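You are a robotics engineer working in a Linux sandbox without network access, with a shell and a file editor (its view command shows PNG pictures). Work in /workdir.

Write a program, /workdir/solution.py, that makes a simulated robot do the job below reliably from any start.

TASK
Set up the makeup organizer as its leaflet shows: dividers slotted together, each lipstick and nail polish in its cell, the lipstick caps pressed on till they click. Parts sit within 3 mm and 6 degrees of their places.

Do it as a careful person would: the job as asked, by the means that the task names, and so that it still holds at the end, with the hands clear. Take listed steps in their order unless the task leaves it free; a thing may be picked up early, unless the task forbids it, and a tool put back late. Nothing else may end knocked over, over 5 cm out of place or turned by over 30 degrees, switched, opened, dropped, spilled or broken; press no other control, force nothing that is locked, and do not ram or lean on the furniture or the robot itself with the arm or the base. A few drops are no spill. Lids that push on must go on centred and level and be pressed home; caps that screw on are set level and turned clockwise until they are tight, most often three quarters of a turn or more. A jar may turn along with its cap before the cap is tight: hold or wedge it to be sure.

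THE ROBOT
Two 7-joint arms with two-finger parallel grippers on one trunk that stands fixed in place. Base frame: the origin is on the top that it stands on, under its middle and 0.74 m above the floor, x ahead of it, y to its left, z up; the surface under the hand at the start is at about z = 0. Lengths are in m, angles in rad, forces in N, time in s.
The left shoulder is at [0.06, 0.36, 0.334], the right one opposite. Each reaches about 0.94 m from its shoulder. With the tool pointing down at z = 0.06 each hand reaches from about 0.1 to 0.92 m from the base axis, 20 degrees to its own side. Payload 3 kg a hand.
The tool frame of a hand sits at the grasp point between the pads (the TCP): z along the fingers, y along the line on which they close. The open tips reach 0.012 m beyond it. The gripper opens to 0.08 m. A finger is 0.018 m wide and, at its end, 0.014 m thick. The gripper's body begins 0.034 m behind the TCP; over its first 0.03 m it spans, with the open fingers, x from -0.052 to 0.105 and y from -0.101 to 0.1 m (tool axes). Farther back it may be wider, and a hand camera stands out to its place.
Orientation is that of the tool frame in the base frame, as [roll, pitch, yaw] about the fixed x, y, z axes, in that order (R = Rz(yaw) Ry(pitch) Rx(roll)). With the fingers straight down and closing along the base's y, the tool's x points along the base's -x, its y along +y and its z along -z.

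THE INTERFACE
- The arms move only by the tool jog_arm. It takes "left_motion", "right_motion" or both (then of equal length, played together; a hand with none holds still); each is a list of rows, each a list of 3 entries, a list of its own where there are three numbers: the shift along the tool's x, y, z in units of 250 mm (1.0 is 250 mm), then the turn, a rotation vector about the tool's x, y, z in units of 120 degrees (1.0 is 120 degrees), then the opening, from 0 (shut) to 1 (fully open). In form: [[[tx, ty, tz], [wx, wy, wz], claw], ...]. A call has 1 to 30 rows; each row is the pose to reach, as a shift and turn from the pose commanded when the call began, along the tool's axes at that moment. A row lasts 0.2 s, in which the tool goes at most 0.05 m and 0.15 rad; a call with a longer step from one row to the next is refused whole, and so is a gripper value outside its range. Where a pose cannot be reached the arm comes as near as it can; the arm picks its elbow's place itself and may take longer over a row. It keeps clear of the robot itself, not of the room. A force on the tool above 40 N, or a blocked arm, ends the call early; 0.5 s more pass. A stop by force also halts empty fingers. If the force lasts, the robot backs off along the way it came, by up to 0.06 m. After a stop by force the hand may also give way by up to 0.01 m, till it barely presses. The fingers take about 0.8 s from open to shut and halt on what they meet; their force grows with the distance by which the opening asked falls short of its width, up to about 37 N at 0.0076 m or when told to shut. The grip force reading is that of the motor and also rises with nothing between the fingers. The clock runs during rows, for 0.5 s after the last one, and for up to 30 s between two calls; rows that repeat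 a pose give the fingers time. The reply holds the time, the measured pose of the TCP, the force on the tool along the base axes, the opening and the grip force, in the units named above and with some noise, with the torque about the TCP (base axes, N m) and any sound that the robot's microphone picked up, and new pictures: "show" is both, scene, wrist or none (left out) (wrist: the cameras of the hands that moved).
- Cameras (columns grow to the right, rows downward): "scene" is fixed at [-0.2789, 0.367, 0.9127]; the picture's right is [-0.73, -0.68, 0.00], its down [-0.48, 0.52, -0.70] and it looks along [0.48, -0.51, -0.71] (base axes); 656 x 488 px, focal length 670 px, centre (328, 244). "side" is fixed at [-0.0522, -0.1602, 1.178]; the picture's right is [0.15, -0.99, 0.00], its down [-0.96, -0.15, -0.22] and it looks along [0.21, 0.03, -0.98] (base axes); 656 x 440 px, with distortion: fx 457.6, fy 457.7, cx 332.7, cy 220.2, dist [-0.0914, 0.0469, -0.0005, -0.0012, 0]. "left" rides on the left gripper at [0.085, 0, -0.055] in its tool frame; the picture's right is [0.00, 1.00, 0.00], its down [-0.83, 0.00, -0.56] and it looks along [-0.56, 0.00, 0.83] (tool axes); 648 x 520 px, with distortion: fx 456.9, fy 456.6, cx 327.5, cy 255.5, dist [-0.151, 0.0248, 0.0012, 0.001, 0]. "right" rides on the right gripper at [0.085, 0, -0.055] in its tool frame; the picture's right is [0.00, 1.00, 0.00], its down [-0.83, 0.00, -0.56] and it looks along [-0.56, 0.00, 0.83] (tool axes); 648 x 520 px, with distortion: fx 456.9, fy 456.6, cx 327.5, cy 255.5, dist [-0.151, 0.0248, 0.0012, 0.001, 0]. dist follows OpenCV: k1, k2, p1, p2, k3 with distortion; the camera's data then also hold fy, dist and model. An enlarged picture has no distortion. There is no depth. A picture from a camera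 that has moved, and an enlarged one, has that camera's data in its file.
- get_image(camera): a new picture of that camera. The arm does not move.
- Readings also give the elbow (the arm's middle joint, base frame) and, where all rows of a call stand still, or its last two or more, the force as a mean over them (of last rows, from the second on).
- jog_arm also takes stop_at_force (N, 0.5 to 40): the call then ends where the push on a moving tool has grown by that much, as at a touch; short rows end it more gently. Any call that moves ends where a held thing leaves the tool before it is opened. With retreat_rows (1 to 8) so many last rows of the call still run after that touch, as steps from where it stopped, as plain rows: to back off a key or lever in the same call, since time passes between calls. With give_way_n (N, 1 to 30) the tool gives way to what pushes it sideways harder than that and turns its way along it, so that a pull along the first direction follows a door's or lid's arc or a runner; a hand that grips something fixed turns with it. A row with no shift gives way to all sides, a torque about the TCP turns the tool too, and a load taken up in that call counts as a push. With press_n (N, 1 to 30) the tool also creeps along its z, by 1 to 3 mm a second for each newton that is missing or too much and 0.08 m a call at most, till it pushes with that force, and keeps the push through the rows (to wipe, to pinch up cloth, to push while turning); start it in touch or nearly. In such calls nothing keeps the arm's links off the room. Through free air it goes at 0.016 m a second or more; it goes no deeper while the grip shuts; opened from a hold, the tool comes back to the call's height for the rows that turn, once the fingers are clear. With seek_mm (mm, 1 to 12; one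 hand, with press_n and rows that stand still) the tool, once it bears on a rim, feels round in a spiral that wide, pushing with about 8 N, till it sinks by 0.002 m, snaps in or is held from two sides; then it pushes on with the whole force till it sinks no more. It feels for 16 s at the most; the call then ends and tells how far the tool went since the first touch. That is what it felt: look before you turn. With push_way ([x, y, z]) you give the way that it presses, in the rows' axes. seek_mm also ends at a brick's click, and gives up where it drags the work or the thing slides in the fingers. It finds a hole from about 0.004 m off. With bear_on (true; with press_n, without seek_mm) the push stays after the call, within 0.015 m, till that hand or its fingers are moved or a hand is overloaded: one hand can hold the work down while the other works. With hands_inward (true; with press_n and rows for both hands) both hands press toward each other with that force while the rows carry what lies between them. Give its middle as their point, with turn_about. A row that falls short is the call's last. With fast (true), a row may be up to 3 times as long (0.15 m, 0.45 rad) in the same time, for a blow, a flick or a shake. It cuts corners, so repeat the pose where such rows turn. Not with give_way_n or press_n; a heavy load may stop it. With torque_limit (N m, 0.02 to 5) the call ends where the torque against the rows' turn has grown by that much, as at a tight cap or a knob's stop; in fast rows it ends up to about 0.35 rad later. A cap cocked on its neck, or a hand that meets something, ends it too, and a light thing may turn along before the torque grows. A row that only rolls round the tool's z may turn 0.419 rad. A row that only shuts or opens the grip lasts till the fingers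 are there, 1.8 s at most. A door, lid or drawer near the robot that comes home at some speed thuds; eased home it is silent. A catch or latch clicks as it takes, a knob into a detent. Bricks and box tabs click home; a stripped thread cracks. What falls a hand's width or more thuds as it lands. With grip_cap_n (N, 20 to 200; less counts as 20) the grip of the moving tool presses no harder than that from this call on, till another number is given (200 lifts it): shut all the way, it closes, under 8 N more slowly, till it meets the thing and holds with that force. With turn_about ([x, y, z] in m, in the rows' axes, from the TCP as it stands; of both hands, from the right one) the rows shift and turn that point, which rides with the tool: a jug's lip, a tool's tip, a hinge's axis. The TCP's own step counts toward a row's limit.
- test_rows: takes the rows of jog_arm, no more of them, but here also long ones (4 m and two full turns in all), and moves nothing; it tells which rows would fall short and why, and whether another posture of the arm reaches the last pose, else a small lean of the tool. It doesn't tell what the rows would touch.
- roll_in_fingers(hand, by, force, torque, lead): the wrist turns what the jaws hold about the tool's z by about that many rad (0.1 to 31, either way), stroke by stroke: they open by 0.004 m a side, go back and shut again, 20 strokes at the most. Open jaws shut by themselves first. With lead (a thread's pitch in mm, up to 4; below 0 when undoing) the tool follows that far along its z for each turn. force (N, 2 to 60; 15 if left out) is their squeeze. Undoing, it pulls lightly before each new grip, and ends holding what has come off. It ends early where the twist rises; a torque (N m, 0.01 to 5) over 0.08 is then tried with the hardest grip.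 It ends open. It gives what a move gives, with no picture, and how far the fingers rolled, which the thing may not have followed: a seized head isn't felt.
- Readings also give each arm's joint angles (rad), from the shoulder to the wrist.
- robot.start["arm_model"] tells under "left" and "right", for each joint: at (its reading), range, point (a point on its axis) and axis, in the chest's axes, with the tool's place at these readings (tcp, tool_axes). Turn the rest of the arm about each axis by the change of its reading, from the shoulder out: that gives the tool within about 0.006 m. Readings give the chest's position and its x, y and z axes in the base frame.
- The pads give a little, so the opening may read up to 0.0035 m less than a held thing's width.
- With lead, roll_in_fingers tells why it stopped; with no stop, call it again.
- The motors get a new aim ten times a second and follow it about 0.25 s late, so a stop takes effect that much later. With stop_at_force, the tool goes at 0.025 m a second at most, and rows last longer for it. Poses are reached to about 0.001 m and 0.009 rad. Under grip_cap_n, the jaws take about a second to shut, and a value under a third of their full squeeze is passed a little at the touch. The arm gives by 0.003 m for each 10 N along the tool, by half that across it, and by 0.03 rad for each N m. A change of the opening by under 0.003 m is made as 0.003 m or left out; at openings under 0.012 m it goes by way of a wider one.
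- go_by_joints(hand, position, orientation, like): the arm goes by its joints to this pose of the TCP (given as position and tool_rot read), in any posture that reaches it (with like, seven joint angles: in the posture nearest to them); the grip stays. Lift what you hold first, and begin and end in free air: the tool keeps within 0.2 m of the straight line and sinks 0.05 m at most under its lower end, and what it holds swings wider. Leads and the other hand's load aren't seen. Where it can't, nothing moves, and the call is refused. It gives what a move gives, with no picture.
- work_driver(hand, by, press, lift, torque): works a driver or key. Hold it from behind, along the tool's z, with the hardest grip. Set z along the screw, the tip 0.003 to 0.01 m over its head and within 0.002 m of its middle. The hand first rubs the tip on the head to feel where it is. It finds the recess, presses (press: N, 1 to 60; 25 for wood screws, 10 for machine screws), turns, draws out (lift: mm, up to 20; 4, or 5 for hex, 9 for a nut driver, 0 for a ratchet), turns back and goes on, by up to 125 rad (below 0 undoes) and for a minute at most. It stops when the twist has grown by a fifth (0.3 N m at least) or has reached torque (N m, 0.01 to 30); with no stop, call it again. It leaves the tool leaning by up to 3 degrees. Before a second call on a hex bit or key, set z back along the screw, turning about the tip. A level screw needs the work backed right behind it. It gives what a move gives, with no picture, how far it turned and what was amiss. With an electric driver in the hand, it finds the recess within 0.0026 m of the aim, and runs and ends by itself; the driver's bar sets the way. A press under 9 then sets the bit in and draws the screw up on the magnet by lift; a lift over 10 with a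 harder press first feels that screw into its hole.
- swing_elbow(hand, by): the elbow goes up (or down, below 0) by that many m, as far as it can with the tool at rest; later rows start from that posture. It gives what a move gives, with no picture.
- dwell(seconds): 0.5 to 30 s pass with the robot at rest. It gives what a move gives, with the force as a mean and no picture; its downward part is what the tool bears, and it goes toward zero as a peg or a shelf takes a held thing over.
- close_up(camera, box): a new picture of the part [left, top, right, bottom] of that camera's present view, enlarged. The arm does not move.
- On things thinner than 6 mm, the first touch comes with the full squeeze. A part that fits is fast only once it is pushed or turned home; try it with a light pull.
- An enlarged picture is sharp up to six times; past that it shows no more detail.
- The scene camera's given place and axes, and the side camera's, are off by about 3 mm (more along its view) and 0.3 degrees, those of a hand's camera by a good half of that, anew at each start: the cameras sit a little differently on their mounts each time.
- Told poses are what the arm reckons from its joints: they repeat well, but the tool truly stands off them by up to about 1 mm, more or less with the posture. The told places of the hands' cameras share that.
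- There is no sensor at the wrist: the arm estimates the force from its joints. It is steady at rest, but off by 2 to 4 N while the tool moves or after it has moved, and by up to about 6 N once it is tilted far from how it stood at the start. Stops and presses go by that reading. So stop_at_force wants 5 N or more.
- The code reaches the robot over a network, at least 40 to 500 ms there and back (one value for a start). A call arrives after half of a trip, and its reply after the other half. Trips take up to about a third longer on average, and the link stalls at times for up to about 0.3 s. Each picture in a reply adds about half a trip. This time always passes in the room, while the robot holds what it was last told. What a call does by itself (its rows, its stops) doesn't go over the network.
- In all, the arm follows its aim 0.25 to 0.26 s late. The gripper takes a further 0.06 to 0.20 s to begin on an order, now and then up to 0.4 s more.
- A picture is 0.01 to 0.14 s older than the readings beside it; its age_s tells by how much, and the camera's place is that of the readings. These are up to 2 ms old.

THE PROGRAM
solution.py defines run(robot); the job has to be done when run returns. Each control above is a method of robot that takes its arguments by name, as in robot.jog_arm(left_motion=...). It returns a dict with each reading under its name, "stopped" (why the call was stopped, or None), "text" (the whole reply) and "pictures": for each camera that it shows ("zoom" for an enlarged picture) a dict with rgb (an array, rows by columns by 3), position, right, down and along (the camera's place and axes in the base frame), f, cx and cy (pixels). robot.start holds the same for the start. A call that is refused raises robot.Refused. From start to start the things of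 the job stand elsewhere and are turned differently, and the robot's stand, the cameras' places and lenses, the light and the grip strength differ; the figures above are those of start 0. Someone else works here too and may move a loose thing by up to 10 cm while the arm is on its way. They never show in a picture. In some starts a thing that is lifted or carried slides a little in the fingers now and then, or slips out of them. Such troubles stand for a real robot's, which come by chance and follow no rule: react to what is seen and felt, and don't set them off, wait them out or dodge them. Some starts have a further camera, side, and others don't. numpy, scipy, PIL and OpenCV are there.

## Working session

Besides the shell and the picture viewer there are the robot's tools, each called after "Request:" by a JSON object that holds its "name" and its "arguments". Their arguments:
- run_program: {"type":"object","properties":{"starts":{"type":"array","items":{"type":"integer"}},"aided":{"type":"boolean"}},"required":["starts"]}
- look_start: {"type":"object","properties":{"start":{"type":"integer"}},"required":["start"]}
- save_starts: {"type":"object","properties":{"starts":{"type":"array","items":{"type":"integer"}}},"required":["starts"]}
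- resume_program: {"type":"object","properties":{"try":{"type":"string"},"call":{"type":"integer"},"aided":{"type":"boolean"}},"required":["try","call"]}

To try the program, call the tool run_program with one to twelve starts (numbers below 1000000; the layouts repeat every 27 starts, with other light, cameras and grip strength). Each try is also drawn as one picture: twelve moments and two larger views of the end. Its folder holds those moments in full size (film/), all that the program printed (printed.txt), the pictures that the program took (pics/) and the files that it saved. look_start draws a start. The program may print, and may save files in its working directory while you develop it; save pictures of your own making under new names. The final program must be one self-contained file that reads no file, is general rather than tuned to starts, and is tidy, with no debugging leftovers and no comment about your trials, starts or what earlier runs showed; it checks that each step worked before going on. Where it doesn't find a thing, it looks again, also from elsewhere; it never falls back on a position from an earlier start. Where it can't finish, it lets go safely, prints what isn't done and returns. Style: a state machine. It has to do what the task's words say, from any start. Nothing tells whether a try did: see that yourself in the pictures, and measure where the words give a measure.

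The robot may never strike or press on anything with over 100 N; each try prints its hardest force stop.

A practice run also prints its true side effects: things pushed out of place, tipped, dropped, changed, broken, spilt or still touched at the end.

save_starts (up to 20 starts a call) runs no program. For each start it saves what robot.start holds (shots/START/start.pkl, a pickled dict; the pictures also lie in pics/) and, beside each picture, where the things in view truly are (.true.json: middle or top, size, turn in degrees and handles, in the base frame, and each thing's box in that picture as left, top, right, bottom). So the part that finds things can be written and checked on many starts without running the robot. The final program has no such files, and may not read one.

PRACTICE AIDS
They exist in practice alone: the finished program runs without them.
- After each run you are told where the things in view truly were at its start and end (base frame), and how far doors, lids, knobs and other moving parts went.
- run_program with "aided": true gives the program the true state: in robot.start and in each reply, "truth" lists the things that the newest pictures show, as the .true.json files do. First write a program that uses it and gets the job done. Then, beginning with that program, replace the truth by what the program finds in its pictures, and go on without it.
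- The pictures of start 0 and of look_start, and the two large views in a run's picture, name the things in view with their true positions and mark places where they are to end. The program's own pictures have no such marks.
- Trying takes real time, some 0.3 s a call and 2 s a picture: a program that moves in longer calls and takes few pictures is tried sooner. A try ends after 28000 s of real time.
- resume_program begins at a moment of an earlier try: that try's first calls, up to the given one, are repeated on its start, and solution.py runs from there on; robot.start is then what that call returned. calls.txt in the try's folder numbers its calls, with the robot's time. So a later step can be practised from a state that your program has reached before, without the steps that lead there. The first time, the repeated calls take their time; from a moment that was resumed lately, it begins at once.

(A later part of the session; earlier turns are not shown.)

```bash
cd /workdir/dev; cat src/d_things.py src/e_see.py
```

```text
# ---------------------------------------------------------------- the things and their shapes

MAT, RED, PINK, ORANGE, PURPLE, GOLD, BLACK, WOOD, DARK_WOOD, WHITE, LABEL = range(11)
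COLOURS = {RED: "red", PINK: "pink", ORANGE: "orange", PURPLE: "purple"}
LIPSTICK, CAPPED, POLISH, CAP = "lipstick", "capped lipstick", "nail polish", "lipstick cap"
LONG, SHORT, TRAY, RACK, LEAFLET = "long divider", "short divider", "tray", "rack", "leaflet"
VAGUE = -1.0
SEAT = {TRAY: 10.3 * MM, RACK: 8 * MM}


def block(x, y, z, material, rounding=0.0):
    """A box between these bounds with edges of this radius, in mm. The edges of a vague one are not measured."""
    bounds = np.sort([x, y, z]) * MM
    return (*bounds.mean(1), *np.diff(bounds)[:, 0] / 2, False, material, rounding * MM)


def barrel(radius, z, material, rounding=0.0):
    return block((-radius, radius), (-radius, radius), z, material)[:6] + (True, material, rounding * MM)


def spans(end, slots, width):
    """The stretches between -end and end that slots of this width leave."""
    bounds = [-end] + [slot + side * width / 2 for slot in slots for side in (-1, 1)] + [end]
    return list(zip(bounds[::2], bounds[1::2]))


class Shape:
    """Boxes and upright cylinders in a thing's own frame, whose origin is in the middle of its foot."""

    def __init__(self, solids):
        self.solids = table = np.array(solids, float)
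        self.centres, self.halves = table[:, :3], table[:, 3:6]
        self.round, self.materials, self.rounding = table[:, 6] > 0, table[:, 7].astype(int), table[:, 8]
        self.bounds = np.array([(self.centres - self.halves).min(0), (self.centres + self.halves).max(0)])
        self.middle = self.bounds.mean(0)
        self.radius = norm(self.bounds[1] - self.middle)
        self.spacing = max(5 * MM, self.radius / 15)
        self.skin = self.sample_skin(self.spacing)

    def sample_skin(self, spacing):
        found = []
        for centre, half, is_round in zip(self.centres, self.halves, self.round):
            steps = [np.linspace(-1, 1, math.ceil(2 * h / spacing) + 1) for h in half]
            grid = np.stack(np.meshgrid(*steps), -1).reshape(-1, 3)
            grid = grid[abs(grid).max(1) == 1]
            if is_round:
                grid[:, :2] = unit(grid[:, :2]) * abs(grid[:, :2]).max(1, keepdims=True)
            found.append(centre + grid * half)
        found = np.concatenate(found)
        return found[np.unique(np.round(found / (spacing / 2)), axis=0, return_index=True)[1]]

    def lowest(self, rotation):
        """The height of the shape's lowest point over its origin when it is turned so."""
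        reach = self.halves * abs(rotation[Z])
        sideways = np.where(self.round, norm(reach[:, :2]), reach[:, :2].sum(1))
        return (self.centres @ rotation[Z] - sideways - reach[:, Z]).min()

    def cast(self, eye, rays):
        """How far each ray goes till it meets the shape, the solid that it meets, and the axis of that face."""
        start = eye - self.centres
        rays = np.where(abs(rays) < 1e-9, 1e-9, rays)[:, None]
        middle, reach = -start / rays, self.halves / abs(rays)
        if self.round.any():
            flat, sideways = start[self.round, :2], rays[..., :2]
            square = (sideways ** 2).sum(-1)
            closest = -(flat * sideways).sum(-1) / square
            chord = closest ** 2 - ((flat ** 2).sum(-1) - self.halves[self.round, 0] ** 2) / square
            middle[:, self.round, :2] = closest[..., None]
            reach[:, self.round, :2] = np.sqrt(np.maximum(chord, 0))[..., None]
        near = middle - reach
        enter = near.max(-1)
        enter[(enter >= (middle + reach).min(-1)) | (enter < 0)] = np.inf
        each, solid = np.arange(len(rays)), enter.argmin(1)
        return enter[each, solid], solid, near[each, solid].argmax(-1)

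    def edges(self, eye, spacing):
        """Points on the edges and outlines that an eye might see, their directions, and the shifts that round them."""
        found = []

        def add_line(middle, axis, half, inset=(0, 0, 0)):
            count = max(1, round(2 * half / spacing))
            along = np.eye(3)[axis]
            points = middle + np.outer((np.arange(count) + 0.5) / count * 2 - 1, along) * half
            found.append((points, 0 * points + along, 0 * points + inset))

        for centre, half, is_round, radius in zip(self.centres, self.halves, self.round, self.rounding):
            if radius >= 0 and is_round:
                angles = np.linspace(0, 2 * math.pi, max(8, round(2 * math.pi * half[X] / spacing)), endpoint=False)
                frames = rot(Z, angles)
                for side in (-1, 1):
                    points = centre + frames[..., X] * half[X] + (0, 0, side * half[Z])
                    found.append((points, frames[..., Y], 0 * points))
                    offset = (eye - centre)[:2]
                    if norm(offset) > 1.2 * half[X]:
                        angle = heading(offset) + side * math.acos(half[X] / norm(offset))
                        add_line(centre + rot(Z, angle)[:, X] * half[X], Z, half[Z])
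            elif radius >= 0:
                for axis, first, second in itertools.product(range(3), (-1, 1), (-1, 1)):
                    corner = np.roll((0, first, second), axis)
                    sight = (eye - centre - corner * half) * abs(corner)
                    if radius == 0 or (sight * corner).min() < 0:
                        outward = unit(np.cross(sight, np.eye(3)[axis]))
                        inset = radius * (outward * np.sign(outward @ corner) - corner)
                        add_line(centre + corner * half, axis, half[axis] - radius, inset)
        return [np.concatenate(column) for column in zip(*found)]


def tray_solids():
    """The label is on the front wall, at -y."""
    solids = [block((-82.3, 82.3), (-38.3, 38.3), (0, 10.3), WHITE, VAGUE),
              block((-40, 40), (-44.1, -43), (11.8, 28), LABEL)]
    for side in (-1, 1):
        solids += [block((-87, 87), (side * 38.3, side * 44), (3, 33), WHITE),
                   block((side * 82.3, side * 88), (-38.3, 38.3), (3, 33), WHITE)]
        solids += [block(x, (side * 34.1, side * 38.3), (10.3, 33), WHITE) for x in spans(82.3, (-40, 0, 40), 4.6)]
        solids += [block((side * 78.2, side * 82.3), y, (10.3, 33), WHITE) for y in spans(34.1, (-4,), 4.6)]
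    return solids


@functools.lru_cache(maxsize=None)
def shape_of(kind, colour):
    """The shapes of the things. A bevel is a step between two solids."""
    if kind == LIPSTICK:
        return Shape([barrel(12, (0, 35.8), colour), barrel(9, (35.8, 55), GOLD), barrel(8, (55, 56), GOLD),
                      barrel(5.5, (56, 64.5), colour, VAGUE)])
    if kind == CAPPED:
        return Shape([barrel(12, (0, 35.8), colour), barrel(12, (35.8, 69.5), GOLD), barrel(11.1, (69.5, 70.4), GOLD)])
    if kind == POLISH:
        return Shape([block((-15.9, 15.9), (-15.9, 15.9), (0, 35.1), colour, 2.0), barrel(8.7, (35.1, 71.1), BLACK)])
    if kind == CAP:
        return Shape([barrel(12, (0, 33.7), GOLD), barrel(11.1, (33.7, 34.6), GOLD)])
    if kind == LONG:
        return Shape([block((-81.3, 81.3), (-2, 2), (1.2, 13.5), WOOD), block((-80.1, 80.1), (-2, 2), (0, 1.2), WOOD)]
                     + [block(x, (-2, 2), (13.5, 26.8), WOOD) for x in spans(81.3, (-40, 0, 40), 5.2)]
                     + [block(x, (-2, 2), (26.8, 28), WOOD) for x in spans(80.1, (-40, 0, 40), 7.6)])
    if kind == SHORT:
        return Shape([block((-37.3, 37.3), (-2, 2), (14.5, 28), WOOD)]
                     + [block(x, (-2, 2), (1.2, 14.5), WOOD) for x in spans(37.3, (-4,), 5.1)]
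                     + [block(x, (-2, 2), (0, 1.2), WOOD) for x in spans(36.1, (-4,), 7.5)])
    if kind == TRAY:
        return Shape(tray_solids())
    if kind == LEAFLET:
        return Shape([block((0, 3), (-211, 211), (0, 297), WHITE)])
    return Shape([block((-33.7, 33.7), (-77.7, 77.7), (0, 8), DARK_WOOD)]
                 + [block((-33.7, 33.7), y, (8, 18), DARK_WOOD) for y in spans(77.7, (-60, -20, 20, 60), 6)])


class Thing:
    """A thing of the job, and where it is believed to be.

    Its base is what it moves with: the tray, the rack, an arm, or None for the table. Its local pose is
    given in the base's frame, and is None while the thing is lost.
    """

    def __init__(self, kind, colour=None):
        self.colour = colour
        self.become(kind)
        self.base = self.local = self.hold = self.last_seen = None
        self.mouth_known = False

    def become(self, kind):
        self.kind, self.shape = kind, shape_of(kind, self.colour)
        self.name = (COLOURS[self.colour] + " " if self.colour else "") + kind

    @property
    def pose(self):
        if self.base is None or self.local is None:
            return self.local
        return None if self.base.pose is None else self.base.pose @ self.local

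    @pose.setter
    def pose(self, pose):
        self.local = pose if self.base is None else inverse(self.base.pose) @ pose

    def put_on(self, base, pose):
        self.base = base
        self.pose = pose

    def lose(self):
        self.last_seen = self.pose
        self.base = self.local = None

    @property
    def middle(self):
        return apply(self.pose, self.shape.middle)

    @property
    def is_round(self):
        return self.kind in (LIPSTICK, CAPPED, CAP)

    @property
    def is_divider(self):
        return self.kind in (LONG, SHORT)

    @property
    def stands(self):
        return abs(self.pose[Z, Z]) > 0.95

    def spun(self, degrees):
        """The thing's pose, turned about the vertical through its middle."""
        middle = shift(*self.middle)
        return [middle @ turn(Z, angle * DEG) @ inverse(middle) @ self.pose for angle in degrees]

    def resting_poses(self):
        """For each way in which the thing can rest on the table, the usual first: its poses over the origin."""
        standing, lying, flat, circle = np.eye(4), turn(Y, 90 * DEG), turn(X, 90 * DEG), range(0, 360, 15)
        ways = {LIPSTICK: [(standing, [0]), (lying, circle)], CAPPED: [(standing, [0]), (lying, circle)],
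                POLISH: [(standing, circle[:6]), (lying, circle)],
                CAP: [(lying, circle[:12]), (standing, [0])],
                LONG: [(standing, circle[:12]), (flat, circle)],
                SHORT: [(standing, circle), (flat, circle), (inverse(flat), circle)],
                TRAY: [(standing, circle)], RACK: [(standing, circle)]}[self.kind]
        return [[self.set_down(turn(Z, yaw * DEG) @ tilt) for yaw in yaws] for tilt, yaws in ways]

    def set_down(self, orientation):
        rotation = orientation[:3, :3]
        middle = rotation @ self.shape.middle
        return make_pose((-middle[X], -middle[Y], -self.shape.lowest(rotation)), rotation)

    def level(self):
        """Take the last traces of tilt and height out of the pose of a thing that nearly rests on its base."""
        up = self.local[Z, :3]
        axis = abs(up).argmax()
        rest = unit(up * (1, 1, 0)) if self.is_round and axis != Z else np.eye(3)[axis] * np.sign(up[axis])
        if self.kind == LEAFLET or up @ rest < math.cos(5 * DEG):
            return
        middle = shift(*self.shape.middle)
        local = self.local @ middle @ twist_pose(np.r_[0, 0, 0, np.cross(rest, up)]) @ inverse(middle)
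        lift = local[Z, 3] + self.shape.lowest(local[:3, :3]) - (0 if self.base is None else SEAT[self.base.kind])
        if abs(lift) < 2.5 * MM:
            self.local = above(local, -lift)

    def with_riders(self, riders):
        """A stand-in that has the shape of this thing together with those that sit square on it."""
        whole, solids = Thing(self.kind), [self.shape.solids]
        for rider in riders:
            its, rotation = rider.shape.solids.copy(), np.eye(3) if rider.is_round else rider.local[:3, :3]
            its[:, :3], its[:, 3:6] = apply(rider.local, its[:, :3]), its[:, 3:6] @ abs(rotation).T
            solids.append(its)
        whole.shape = Shape(np.concatenate(solids))
        return whole

    def distance(self, points):
        """How far points are from the thing's bounding box."""
        local = apply(inverse(self.pose), points)
        return norm(np.maximum(np.maximum(self.shape.bounds[0] - local, local - self.shape.bounds[1]), 0))

    @property
    def skin(self):
        return apply(self.pose, self.shape.skin)

    def balls(self):
        radius = max(0.3 * MM, self.shape.spacing - 6.5 * MM)
        return np.column_stack([self.skin, np.full(len(self.shape.skin), radius)])

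    def gap_to(self, pose, balls):
        shape = self.shape
        return box_gap(np.stack([shape.centres - shape.halves, shape.centres + shape.halves], 1), pose, balls)

    def cast(self, eye, rays):
        """For unit rays in the base frame: the distance to the thing, its material there and the face's axis."""
        depth, material, face = np.full(len(rays), np.inf), np.zeros(len(rays), int), np.zeros(len(rays), int)
        offset = self.middle - eye
        near = offset @ offset - (rays @ offset) ** 2 < self.shape.radius ** 2
        if near.any():
            depth[near], solid, face[near] = self.shape.cast(apply(inverse(self.pose), eye),
                                                             rays[near] @ self.pose[:3, :3])
            material[near] = self.shape.materials[solid]
        return depth, material, face


def cast_all(things, eye, rays):
    """What each ray meets first: the distance, the material and a number for the face."""
    depth = np.where(rays[:, Z] < -1e-6, -(eye[Z] + 2 * MM) / np.minimum(rays[:, Z], -1e-6), 10.0)
    material, face = np.full(len(rays), MAT), np.full(len(rays), -1)
    for index, thing in enumerate(things):
        its_depth, its_material, its_face = thing.cast(eye, rays)
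        nearer = its_depth < depth
        depth[nearer], material[nearer] = its_depth[nearer], its_material[nearer]
        face[nearer] = 3 * index + its_face[nearer]
    return depth, material, face


# ---------------------------------------------------------------- pictures

# The hue in degrees, the saturation and the brightness of each material, all against the green mat.
PALETTE = {
    RED: ((-10, 10), (0.3, 9), (-9, 9)),
    PINK: ((14, 35), (0.3, 1.2), (-1.3, 9)),
    ORANGE: ((-55, -15), (0.36, 9), (-1.5, 9)),
    PURPLE: ((41, 76), (0.2, 9), (-9, 9)),
    GOLD: ((-84, -55), (0.3, 9), (-9, 9)),
    BLACK: ((-200, 200), (-9, 0.55), (-9, -0.85)),
    WOOD: ((-50, -14), (0.26, 0.95), (-9, 0.3)),
    DARK_WOOD: ((-35, 20), (0.15, 0.5), (-9, -0.25)),
    WHITE: ((-15, 50), (0.055, 0.25), (-0.75, 9)),
    LABEL: ((8, 36), (0.15, 0.55), (-9, -0.4))}


def between(values, bounds, softness):
    return np.clip(np.minimum(values - bounds[0], bounds[1] - values) / softness + 0.5, 0, 1)


def sample(image, pixels, method=cv2.INTER_LINEAR):
    """The values of an image at pixels; beyond its edges they are zero."""
    flat = np.clip(pixels.reshape(-1, 2), -10, 2000).astype(np.float32)
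< truncated lines 309-311 >
...values = cv2.remap(image, padded.reshape(-1, 1024, 2), None, method, borderMode=cv2.BORDER_CONSTANT)
    return values.reshape(len(padded), -1)[:len(flat)].reshape(pixels.shape[:-1] + image.shape[2:])


class View:
    """A picture from a hand's camera.

    The camera's place is reckoned from the tool's, so that what it sees and where the hand goes agree.
    For each pixel, `free` tells how far the sight is not blocked by the robot itself.
    """

    FAR = 20.0

    def __init__(self, data, arm, robot_balls):
        self.arm, self.tool = arm, arm.pose
        self.focal = np.array([data["f"], data.get("fy") or data["f"]])
        self.centre = np.array([data["cx"], data["cy"]])
        self.distortion = np.zeros(5) if data.get("dist") is None else np.array(data["dist"], float)
        smooth = cv2.GaussianBlur(np.ascontiguousarray(data["rgb"]).astype(np.float32), (0, 0), 0.7) + 8
        light = smooth.mean(2, keepdims=True)
        self.tones = np.sqrt(np.concatenate([light, 9 * smooth * 80 / light], 2))
        self.size = np.array(smooth.shape[1::-1])
        self.free = np.full(smooth.shape[:2], self.FAR, np.float32)
        self.hide_balls(robot_balls)
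        self.hide_fingers(arm.gap, 2 * MM if arm.load is None else 0)
        cv2.rectangle(self.free, (0, 0), self.size - 1, 0, 5)
        self.shares = self.sort_colours(np.log(smooth))

    def mat_tint(self, tints):
        """The mat's colour in this picture. A camera learns it from the table just in front of the robot."""
        rows, columns = np.nonzero(self.free[::6, ::6] == self.FAR)
        few = tints[6 * rows, 6 * columns]
        if self.arm.mat_tint is None:
            ground = self.at_height(6 * np.column_stack([columns, rows]), 0)
            self.arm.mat_tint = np.median(few[(abs(ground[:, X] - 0.27) < 0.17) & (abs(ground[:, Y]) < 0.6)], 0)
        green = few[norm(few[:, :2] - self.arm.mat_tint[:2]) < 0.04]
        return np.median(green, 0) if len(green) > 200 else self.arm.mat_tint

    def sort_colours(self, logs):
        """For each material, from 0 to 255, whether a pixel has its colour."""
        tints = np.dstack([logs[..., 0] - logs[..., 1], logs[..., 2] - logs[..., 1], logs.mean(2)])
        red, blue, light = cv2.split(tints - self.mat_tint(tints))
        hue, saturation = np.degrees(np.arctan2(blue, red)), np.hypot(red, blue)
        shares = {material: between(hue, hues, 5) * between(saturation, strengths, 0.04) * between(light, lights, 0.2)
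                  for material, (hues, strengths, lights) in PALETTE.items()}
        shares[MAT] = between(saturation, (-9, 0.05), 0.03) * between(light, (-1.1, 9), 0.3)
        return {material: (255 * share).astype(np.uint8) for material, share in shares.items()}

    def share(self, material, pixels):
        return sample(self.shares[material], pixels) / np.float32(255)

    def over_mat(self):
        """Which pixels lie within the convex hull of the mat and show nothing of the robot."""
        clear = self.free == self.FAR
        green = cv2.erode(((self.shares[MAT] > 200) & clear).astype(np.uint8), np.ones((5, 5)))
        _, labels, stats, _ = cv2.connectedComponentsWithStats(green)
        hull = ((stats[:, cv2.CC_STAT_AREA] > 1500)[labels] & (green > 0)).astype(np.uint8)
        if hull.any():
            cv2.fillConvexPoly(hull, cv2.convexHull(cv2.findNonZero(hull)), 1)
        return clear & (hull > 0)

    def is_free(self, pixels, distances):
        return sample(self.free, pixels, cv2.INTER_NEAREST) > distances

    def shows(self, points):
        points = np.atleast_2d(points)
        return self.is_free(self.project(points), norm(points - self.eye))

    @property
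    def pose(self):
        return self.tool @ CAMERA_MOUNT @ self.arm.mount_error

    @property
    def eye(self):
        return self.pose[:3, 3]

    def project(self, points):
        pose = self.pose
        local = (points - pose[:3, 3]) @ pose[:3, :3]
        flat = local[..., :2] / np.maximum(local[..., 2:], 1e-3)
        x, y = flat[..., 0], flat[..., 1]
        k1, k2, p1, p2, k3 = self.distortion
        square = x * x + y * y
        held = np.minimum(square, 1.5)
        scale = 1 + held * (k1 + held * (k2 + held * k3))
        bent = np.stack([x * scale + 2 * p1 * x * y + p2 * (square + 2 * x * x),
                         y * scale + p1 * (square + 2 * y * y) + 2 * p2 * x * y], -1)
        return np.where((square < 4)[..., None], bent, 10 * flat) * self.focal + self.centre

    def rays(self, pixels):
        flat = ((np.asarray(pixels, float) - self.centre) / self.focal).reshape(-1, 1, 2)
        if self.distortion.any() and len(flat):
            flat = cv2.undistortPointsIter(flat, np.eye(3), self.distortion, None, None, (1, 8, 0))
        return unit(np.column_stack([flat[:, 0], np.ones(len(flat))])) @ self.pose[:3, :3].T

    def at_height(self, pixels, height):
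        rays = self.rays(pixels)
        return self.eye + rays * ((height - self.eye[Z]) / np.minimum(rays[:, Z], -1e-3))[:, None]

    def pixel_size(self, point):
        return norm(point - self.eye) / self.focal[0]

    def hide(self, points, distance=0.0):
        outline = cv2.convexHull(np.clip(self.project(points), -5000, 5000).round().astype(np.int32))
        cv2.fillConvexPoly(self.free, outline, distance)

    def hide_balls(self, balls):
        pose = self.pose
        rim = rot(Z, np.arange(10) * math.pi / 5)[..., X] @ pose[:3, :3].T
        balls = balls[(balls[:, :3] - pose[:3, 3]) @ pose[:3, Z] > balls[:, 3] + 0.03]
        distances = norm(balls[:, :3] - pose[:3, 3]) - balls[:, 3]
        for k in np.argsort(-distances):
            self.hide(balls[k, :3] + rim * balls[k, 3] * 1.1, distances[k])

    def hide_fingers(self, gap, margin):
        for side in (-1, 1):
            inner = side * (gap / 2 - margin)
            for box in ([(-0.012, inner, -0.013), (0.012, side * (gap / 2 + 0.019), 0.014)],
                        [(-0.013, side * (gap / 2 + 0.001), -0.04), (0.013, side * (gap / 2 + 0.029), -0.006)]):
                self.hide(apply(self.tool, box_corners(np.array([box]))))


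COARSE_PIXEL, SWELLING = 0.22 * MM, 0.12 * MM


class Outline:
    """The edges of a thing that a view shows, each with how the picture changes across it."""

    STEP = 0.5

    def __init__(self, thing, view, others, reach):
        self.view = view
        eye = view.eye
        pixel = view.pixel_size(thing.middle)
        points, directions, insets = thing.shape.edges(apply(inverse(thing.pose), eye),
                                                       max(4 * pixel, thing.shape.radius / 50))
        placed = apply(thing.pose, points)
        pixels = view.project(placed)
        along = view.project(apply(thing.pose, points + 1e-4 * directions)) - pixels
        keep = view.shows(placed) & (norm(along) > 0.25e-4 / pixel)
        points, placed, pixels, along = (points + insets)[keep], placed[keep], pixels[keep], along[keep]
        things, normals = [thing] + others, unit(along)[:, ::-1] * (1, -1)
        visible = cast_all(things, eye, unit(placed - eye))[0] > norm(placed - eye) - 0.4 * MM
        (depth, material, face), (depth_after, material_after, face_after) = (
            cast_all(things, eye, view.rays(pixels + side * 0.2 * normals)) for side in (-1, 1))
        steps_back = abs(depth - depth_after) > 2 * MM
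        keep = visible & ((material != material_after) | (face != face_after) | steps_back)
        self.points, self.normals = points[keep], normals[keep]
        self.pixels = view.project(apply(thing.pose, self.points))
        self.swelling = (np.sign(depth_after - depth) * steps_back)[keep] / pixel
        self.trust = min(1, pixel / COARSE_PIXEL) ** 3 / 4
        self.leeway = max(0.75, 0.18 * MM / pixel)
        self.offsets = np.arange(-round(reach) - 2, round(reach) + 2.1, self.STEP)
        self.strength = self.edge_strength(norm(placed[keep] - eye))

    def edge_strength(self, distances):
        along = self.normals[:, ::-1] * (1, -1)
        steps = np.concatenate([self.offsets[:1] - self.STEP, self.offsets, self.offsets[-1:] + self.STEP])
        line = self.pixels[:, None] + steps[:, None] * self.normals[:, None]
        tones = sum(sample(self.view.tones, line + k * along[:, None]) for k in (-1.5, 0, 1.5)) / 3
        change = norm(tones[:, 2:] - tones[:, :-2]) * self.view.is_free(line[:, 1:-1], distances[:, None])
        return change ** 2 / (change.max(1, keepdims=True) ** 2 + 0.35 ** 2)

    def travel(self, pose):
        """How far each point lies along its normal with the thing at another pose, in pixels."""
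        return ((self.view.project(apply(pose, self.points)) - self.pixels) * self.normals).sum(1)

    def pull(self, travel, width):
        """For each point, the way to the edge near it and how much that edge counts."""
        away = self.offsets - travel[:, None]
        weights = self.strength ** 1.5 * np.exp(-0.5 * (away / width) ** 2)
        total = weights.sum(1) + 1e-9
        return (weights * away).sum(1) / total, total / (total + 0.3)

    def support(self, travel):
        """For each point, from 0 to 1, whether the picture has an edge right there."""
        return (self.strength * (abs(self.offsets - travel[:, None]) <= self.leeway)).max(1)


def fit_edges(thing, views, others, spread, frame=None, reach=2.5 * MM):
    """Move a thing till its edges lie on those in the views, and tell the share of them that do.

    The spread says how far it may be off along and about the frame's axes. A seventh number lets the whole outline
    swell or shrink a little, so that its blur is not taken for distance. The thing keeps how sure the six are.
    """
    frame = shift(*thing.middle) if frame is None else frame
    start = inverse(frame) @ thing.pose
    spread, twist = np.append(spread, SWELLING), np.zeros(6)
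    pixel = min(view.pixel_size(thing.middle) for view in views)
    for search in (max(reach / pixel, 3), 3):
        outlines = [Outline(thing, view, others, search * pixel / view.pixel_size(thing.middle)) for view in views]
        outlines = [outline for outline in outlines if len(outline.points) > 5]
        if not outlines:
            return 0.0
        nudged = [frame @ twist_pose(twist + step) @ start for step in 1e-5 * np.eye(6)]
        slopes = [np.column_stack([outline.travel(pose) / 1e-5 for pose in nudged] + [outline.swelling])
                  for outline in outlines]
        change = np.zeros(7)
        for width in np.repeat(np.geomspace(search / 2, 1.0, 6), 3):
            information, push = np.diag(spread ** -2), -(np.append(twist, 0) + change) / spread ** 2
            for outline, slope in zip(outlines, slopes):
                way, weight = outline.pull(slope @ change, width)
                weighted = slope.T * weight * outline.trust
                information += weighted @ slope
                push += weighted @ way
            change += np.linalg.solve(information, push) * min(2.0, 1 + 1 / width ** 2)
        twist += change[:6]
        thing.pose = frame @ twist_pose(twist) @ start
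    thing.covariance = np.linalg.inv(information)[:6, :6]
    support = np.concatenate([outline.support(slope @ change) for outline, slope in zip(outlines, slopes)])
    upright = np.concatenate([abs(outline.normals[:, X]) > 0.7 for outline in outlines])
    return np.mean([support[these].sum() / max(4, these.sum()) for these in (upright, ~upright)])


class Likeness:
    """How much better a view's colours agree with a thing than with what lies behind it."""

    def __init__(self, thing, view, others, grid):
        self.view, self.main = view, thing.shape.materials[0]
        eye, middle = view.eye, thing.middle
        sideways = unit(np.cross(middle - eye, (0.8, 0.6, 0)))
        steps = np.linspace(-1.2, 1.2, grid) * thing.shape.radius
        points = middle + steps[:, None, None] * sideways + steps[:, None] * unit(np.cross(middle - eye, sideways))
        rays = unit(points - eye).reshape(-1, 3)
        depth, materials, _ = thing.cast(eye, rays)
        inside = np.isfinite(depth)
        around = cv2.erode(np.minimum(depth, 9).reshape(grid, grid), np.ones((grid // 20 * 2 + 1,) * 2)).ravel()
        keep = around < 9
        rays, inside, materials = rays[keep], inside[keep], materials[keep]
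        depth = np.where(inside, depth[keep], around[keep])
        depth_behind, behind, _ = cast_all(others, eye, rays)
        stands_out = (behind != materials) & ~((behind == DARK_WOOD) & (materials == WOOD))
        keep = np.where(inside, (depth < depth_behind + 1 * MM) & stands_out, behind == MAT)
        self.whole = max(1, inside.sum())
        self.points = (eye + rays * depth[:, None])[keep]
        self.materials, self.behind = np.where(inside, materials, -1)[keep], behind[keep]

    def scores(self, shifts=np.zeros((1, 3))):
        """For each shift of the thing, the evidence for it and the most that there could be."""
        view = self.view
        points = self.points + shifts[:, None]
        pixels = view.project(points)
        shown = view.is_free(pixels, norm(points - view.eye))
        evidence = np.zeros(shown.shape)
        for material, behind in set(zip(self.materials, self.behind)):
            these = (self.materials == material) & (self.behind == behind)
            if material < 0:
                evidence[:, these] = -view.share(self.main, pixels[:, these])
            else:
                own = view.share(material, pixels[:, these])
                bare = np.maximum(view.share(MAT, pixels[:, these]), view.share(behind, pixels[:, these]))
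                evidence[:, these] = 0.1 + 0.9 * own - 1.1 * (1 - own) * bare
        return (evidence * shown).sum(1), shown[:, self.materials >= 0].sum(1)


def judge(thing, views, others):
    """How well the views agree with a thing, from -1 to 1, and how many whole sights of it they add up to."""
    evidence = possible = sights = 0
    for view in views:
        likeness = Likeness(thing, view, others, 51)
        scores, most = likeness.scores(shift_grid(2.5 * view.pixel_size(thing.middle), 1))
        best = scores.argmax()
        evidence, possible, sights = evidence + scores[best], possible + most[best], sights + most[best] / likeness.whole
    return evidence / max(1, possible), sights


def shift_grid(reach, count):
    steps = np.linspace(-reach, reach, 2 * count + 1)
    return np.array([(x, y, 0) for x in steps for y in steps])


def match_colours(thing, views, others, poses, shifts, grid=41):
    """Put a thing at the best of these poses, each tried with all the shifts."""
    best = (-np.inf, thing.pose)
    for thing.pose in poses:
        scores = sum(Likeness(thing, view, others, grid).scores(shifts)[0] for view in views) - norm(shifts)
        if scores.max() > best[0]:
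            best = (scores.max(), shift(*shifts[scores.argmax()]) @ thing.pose)
    thing.pose = best[1]
```

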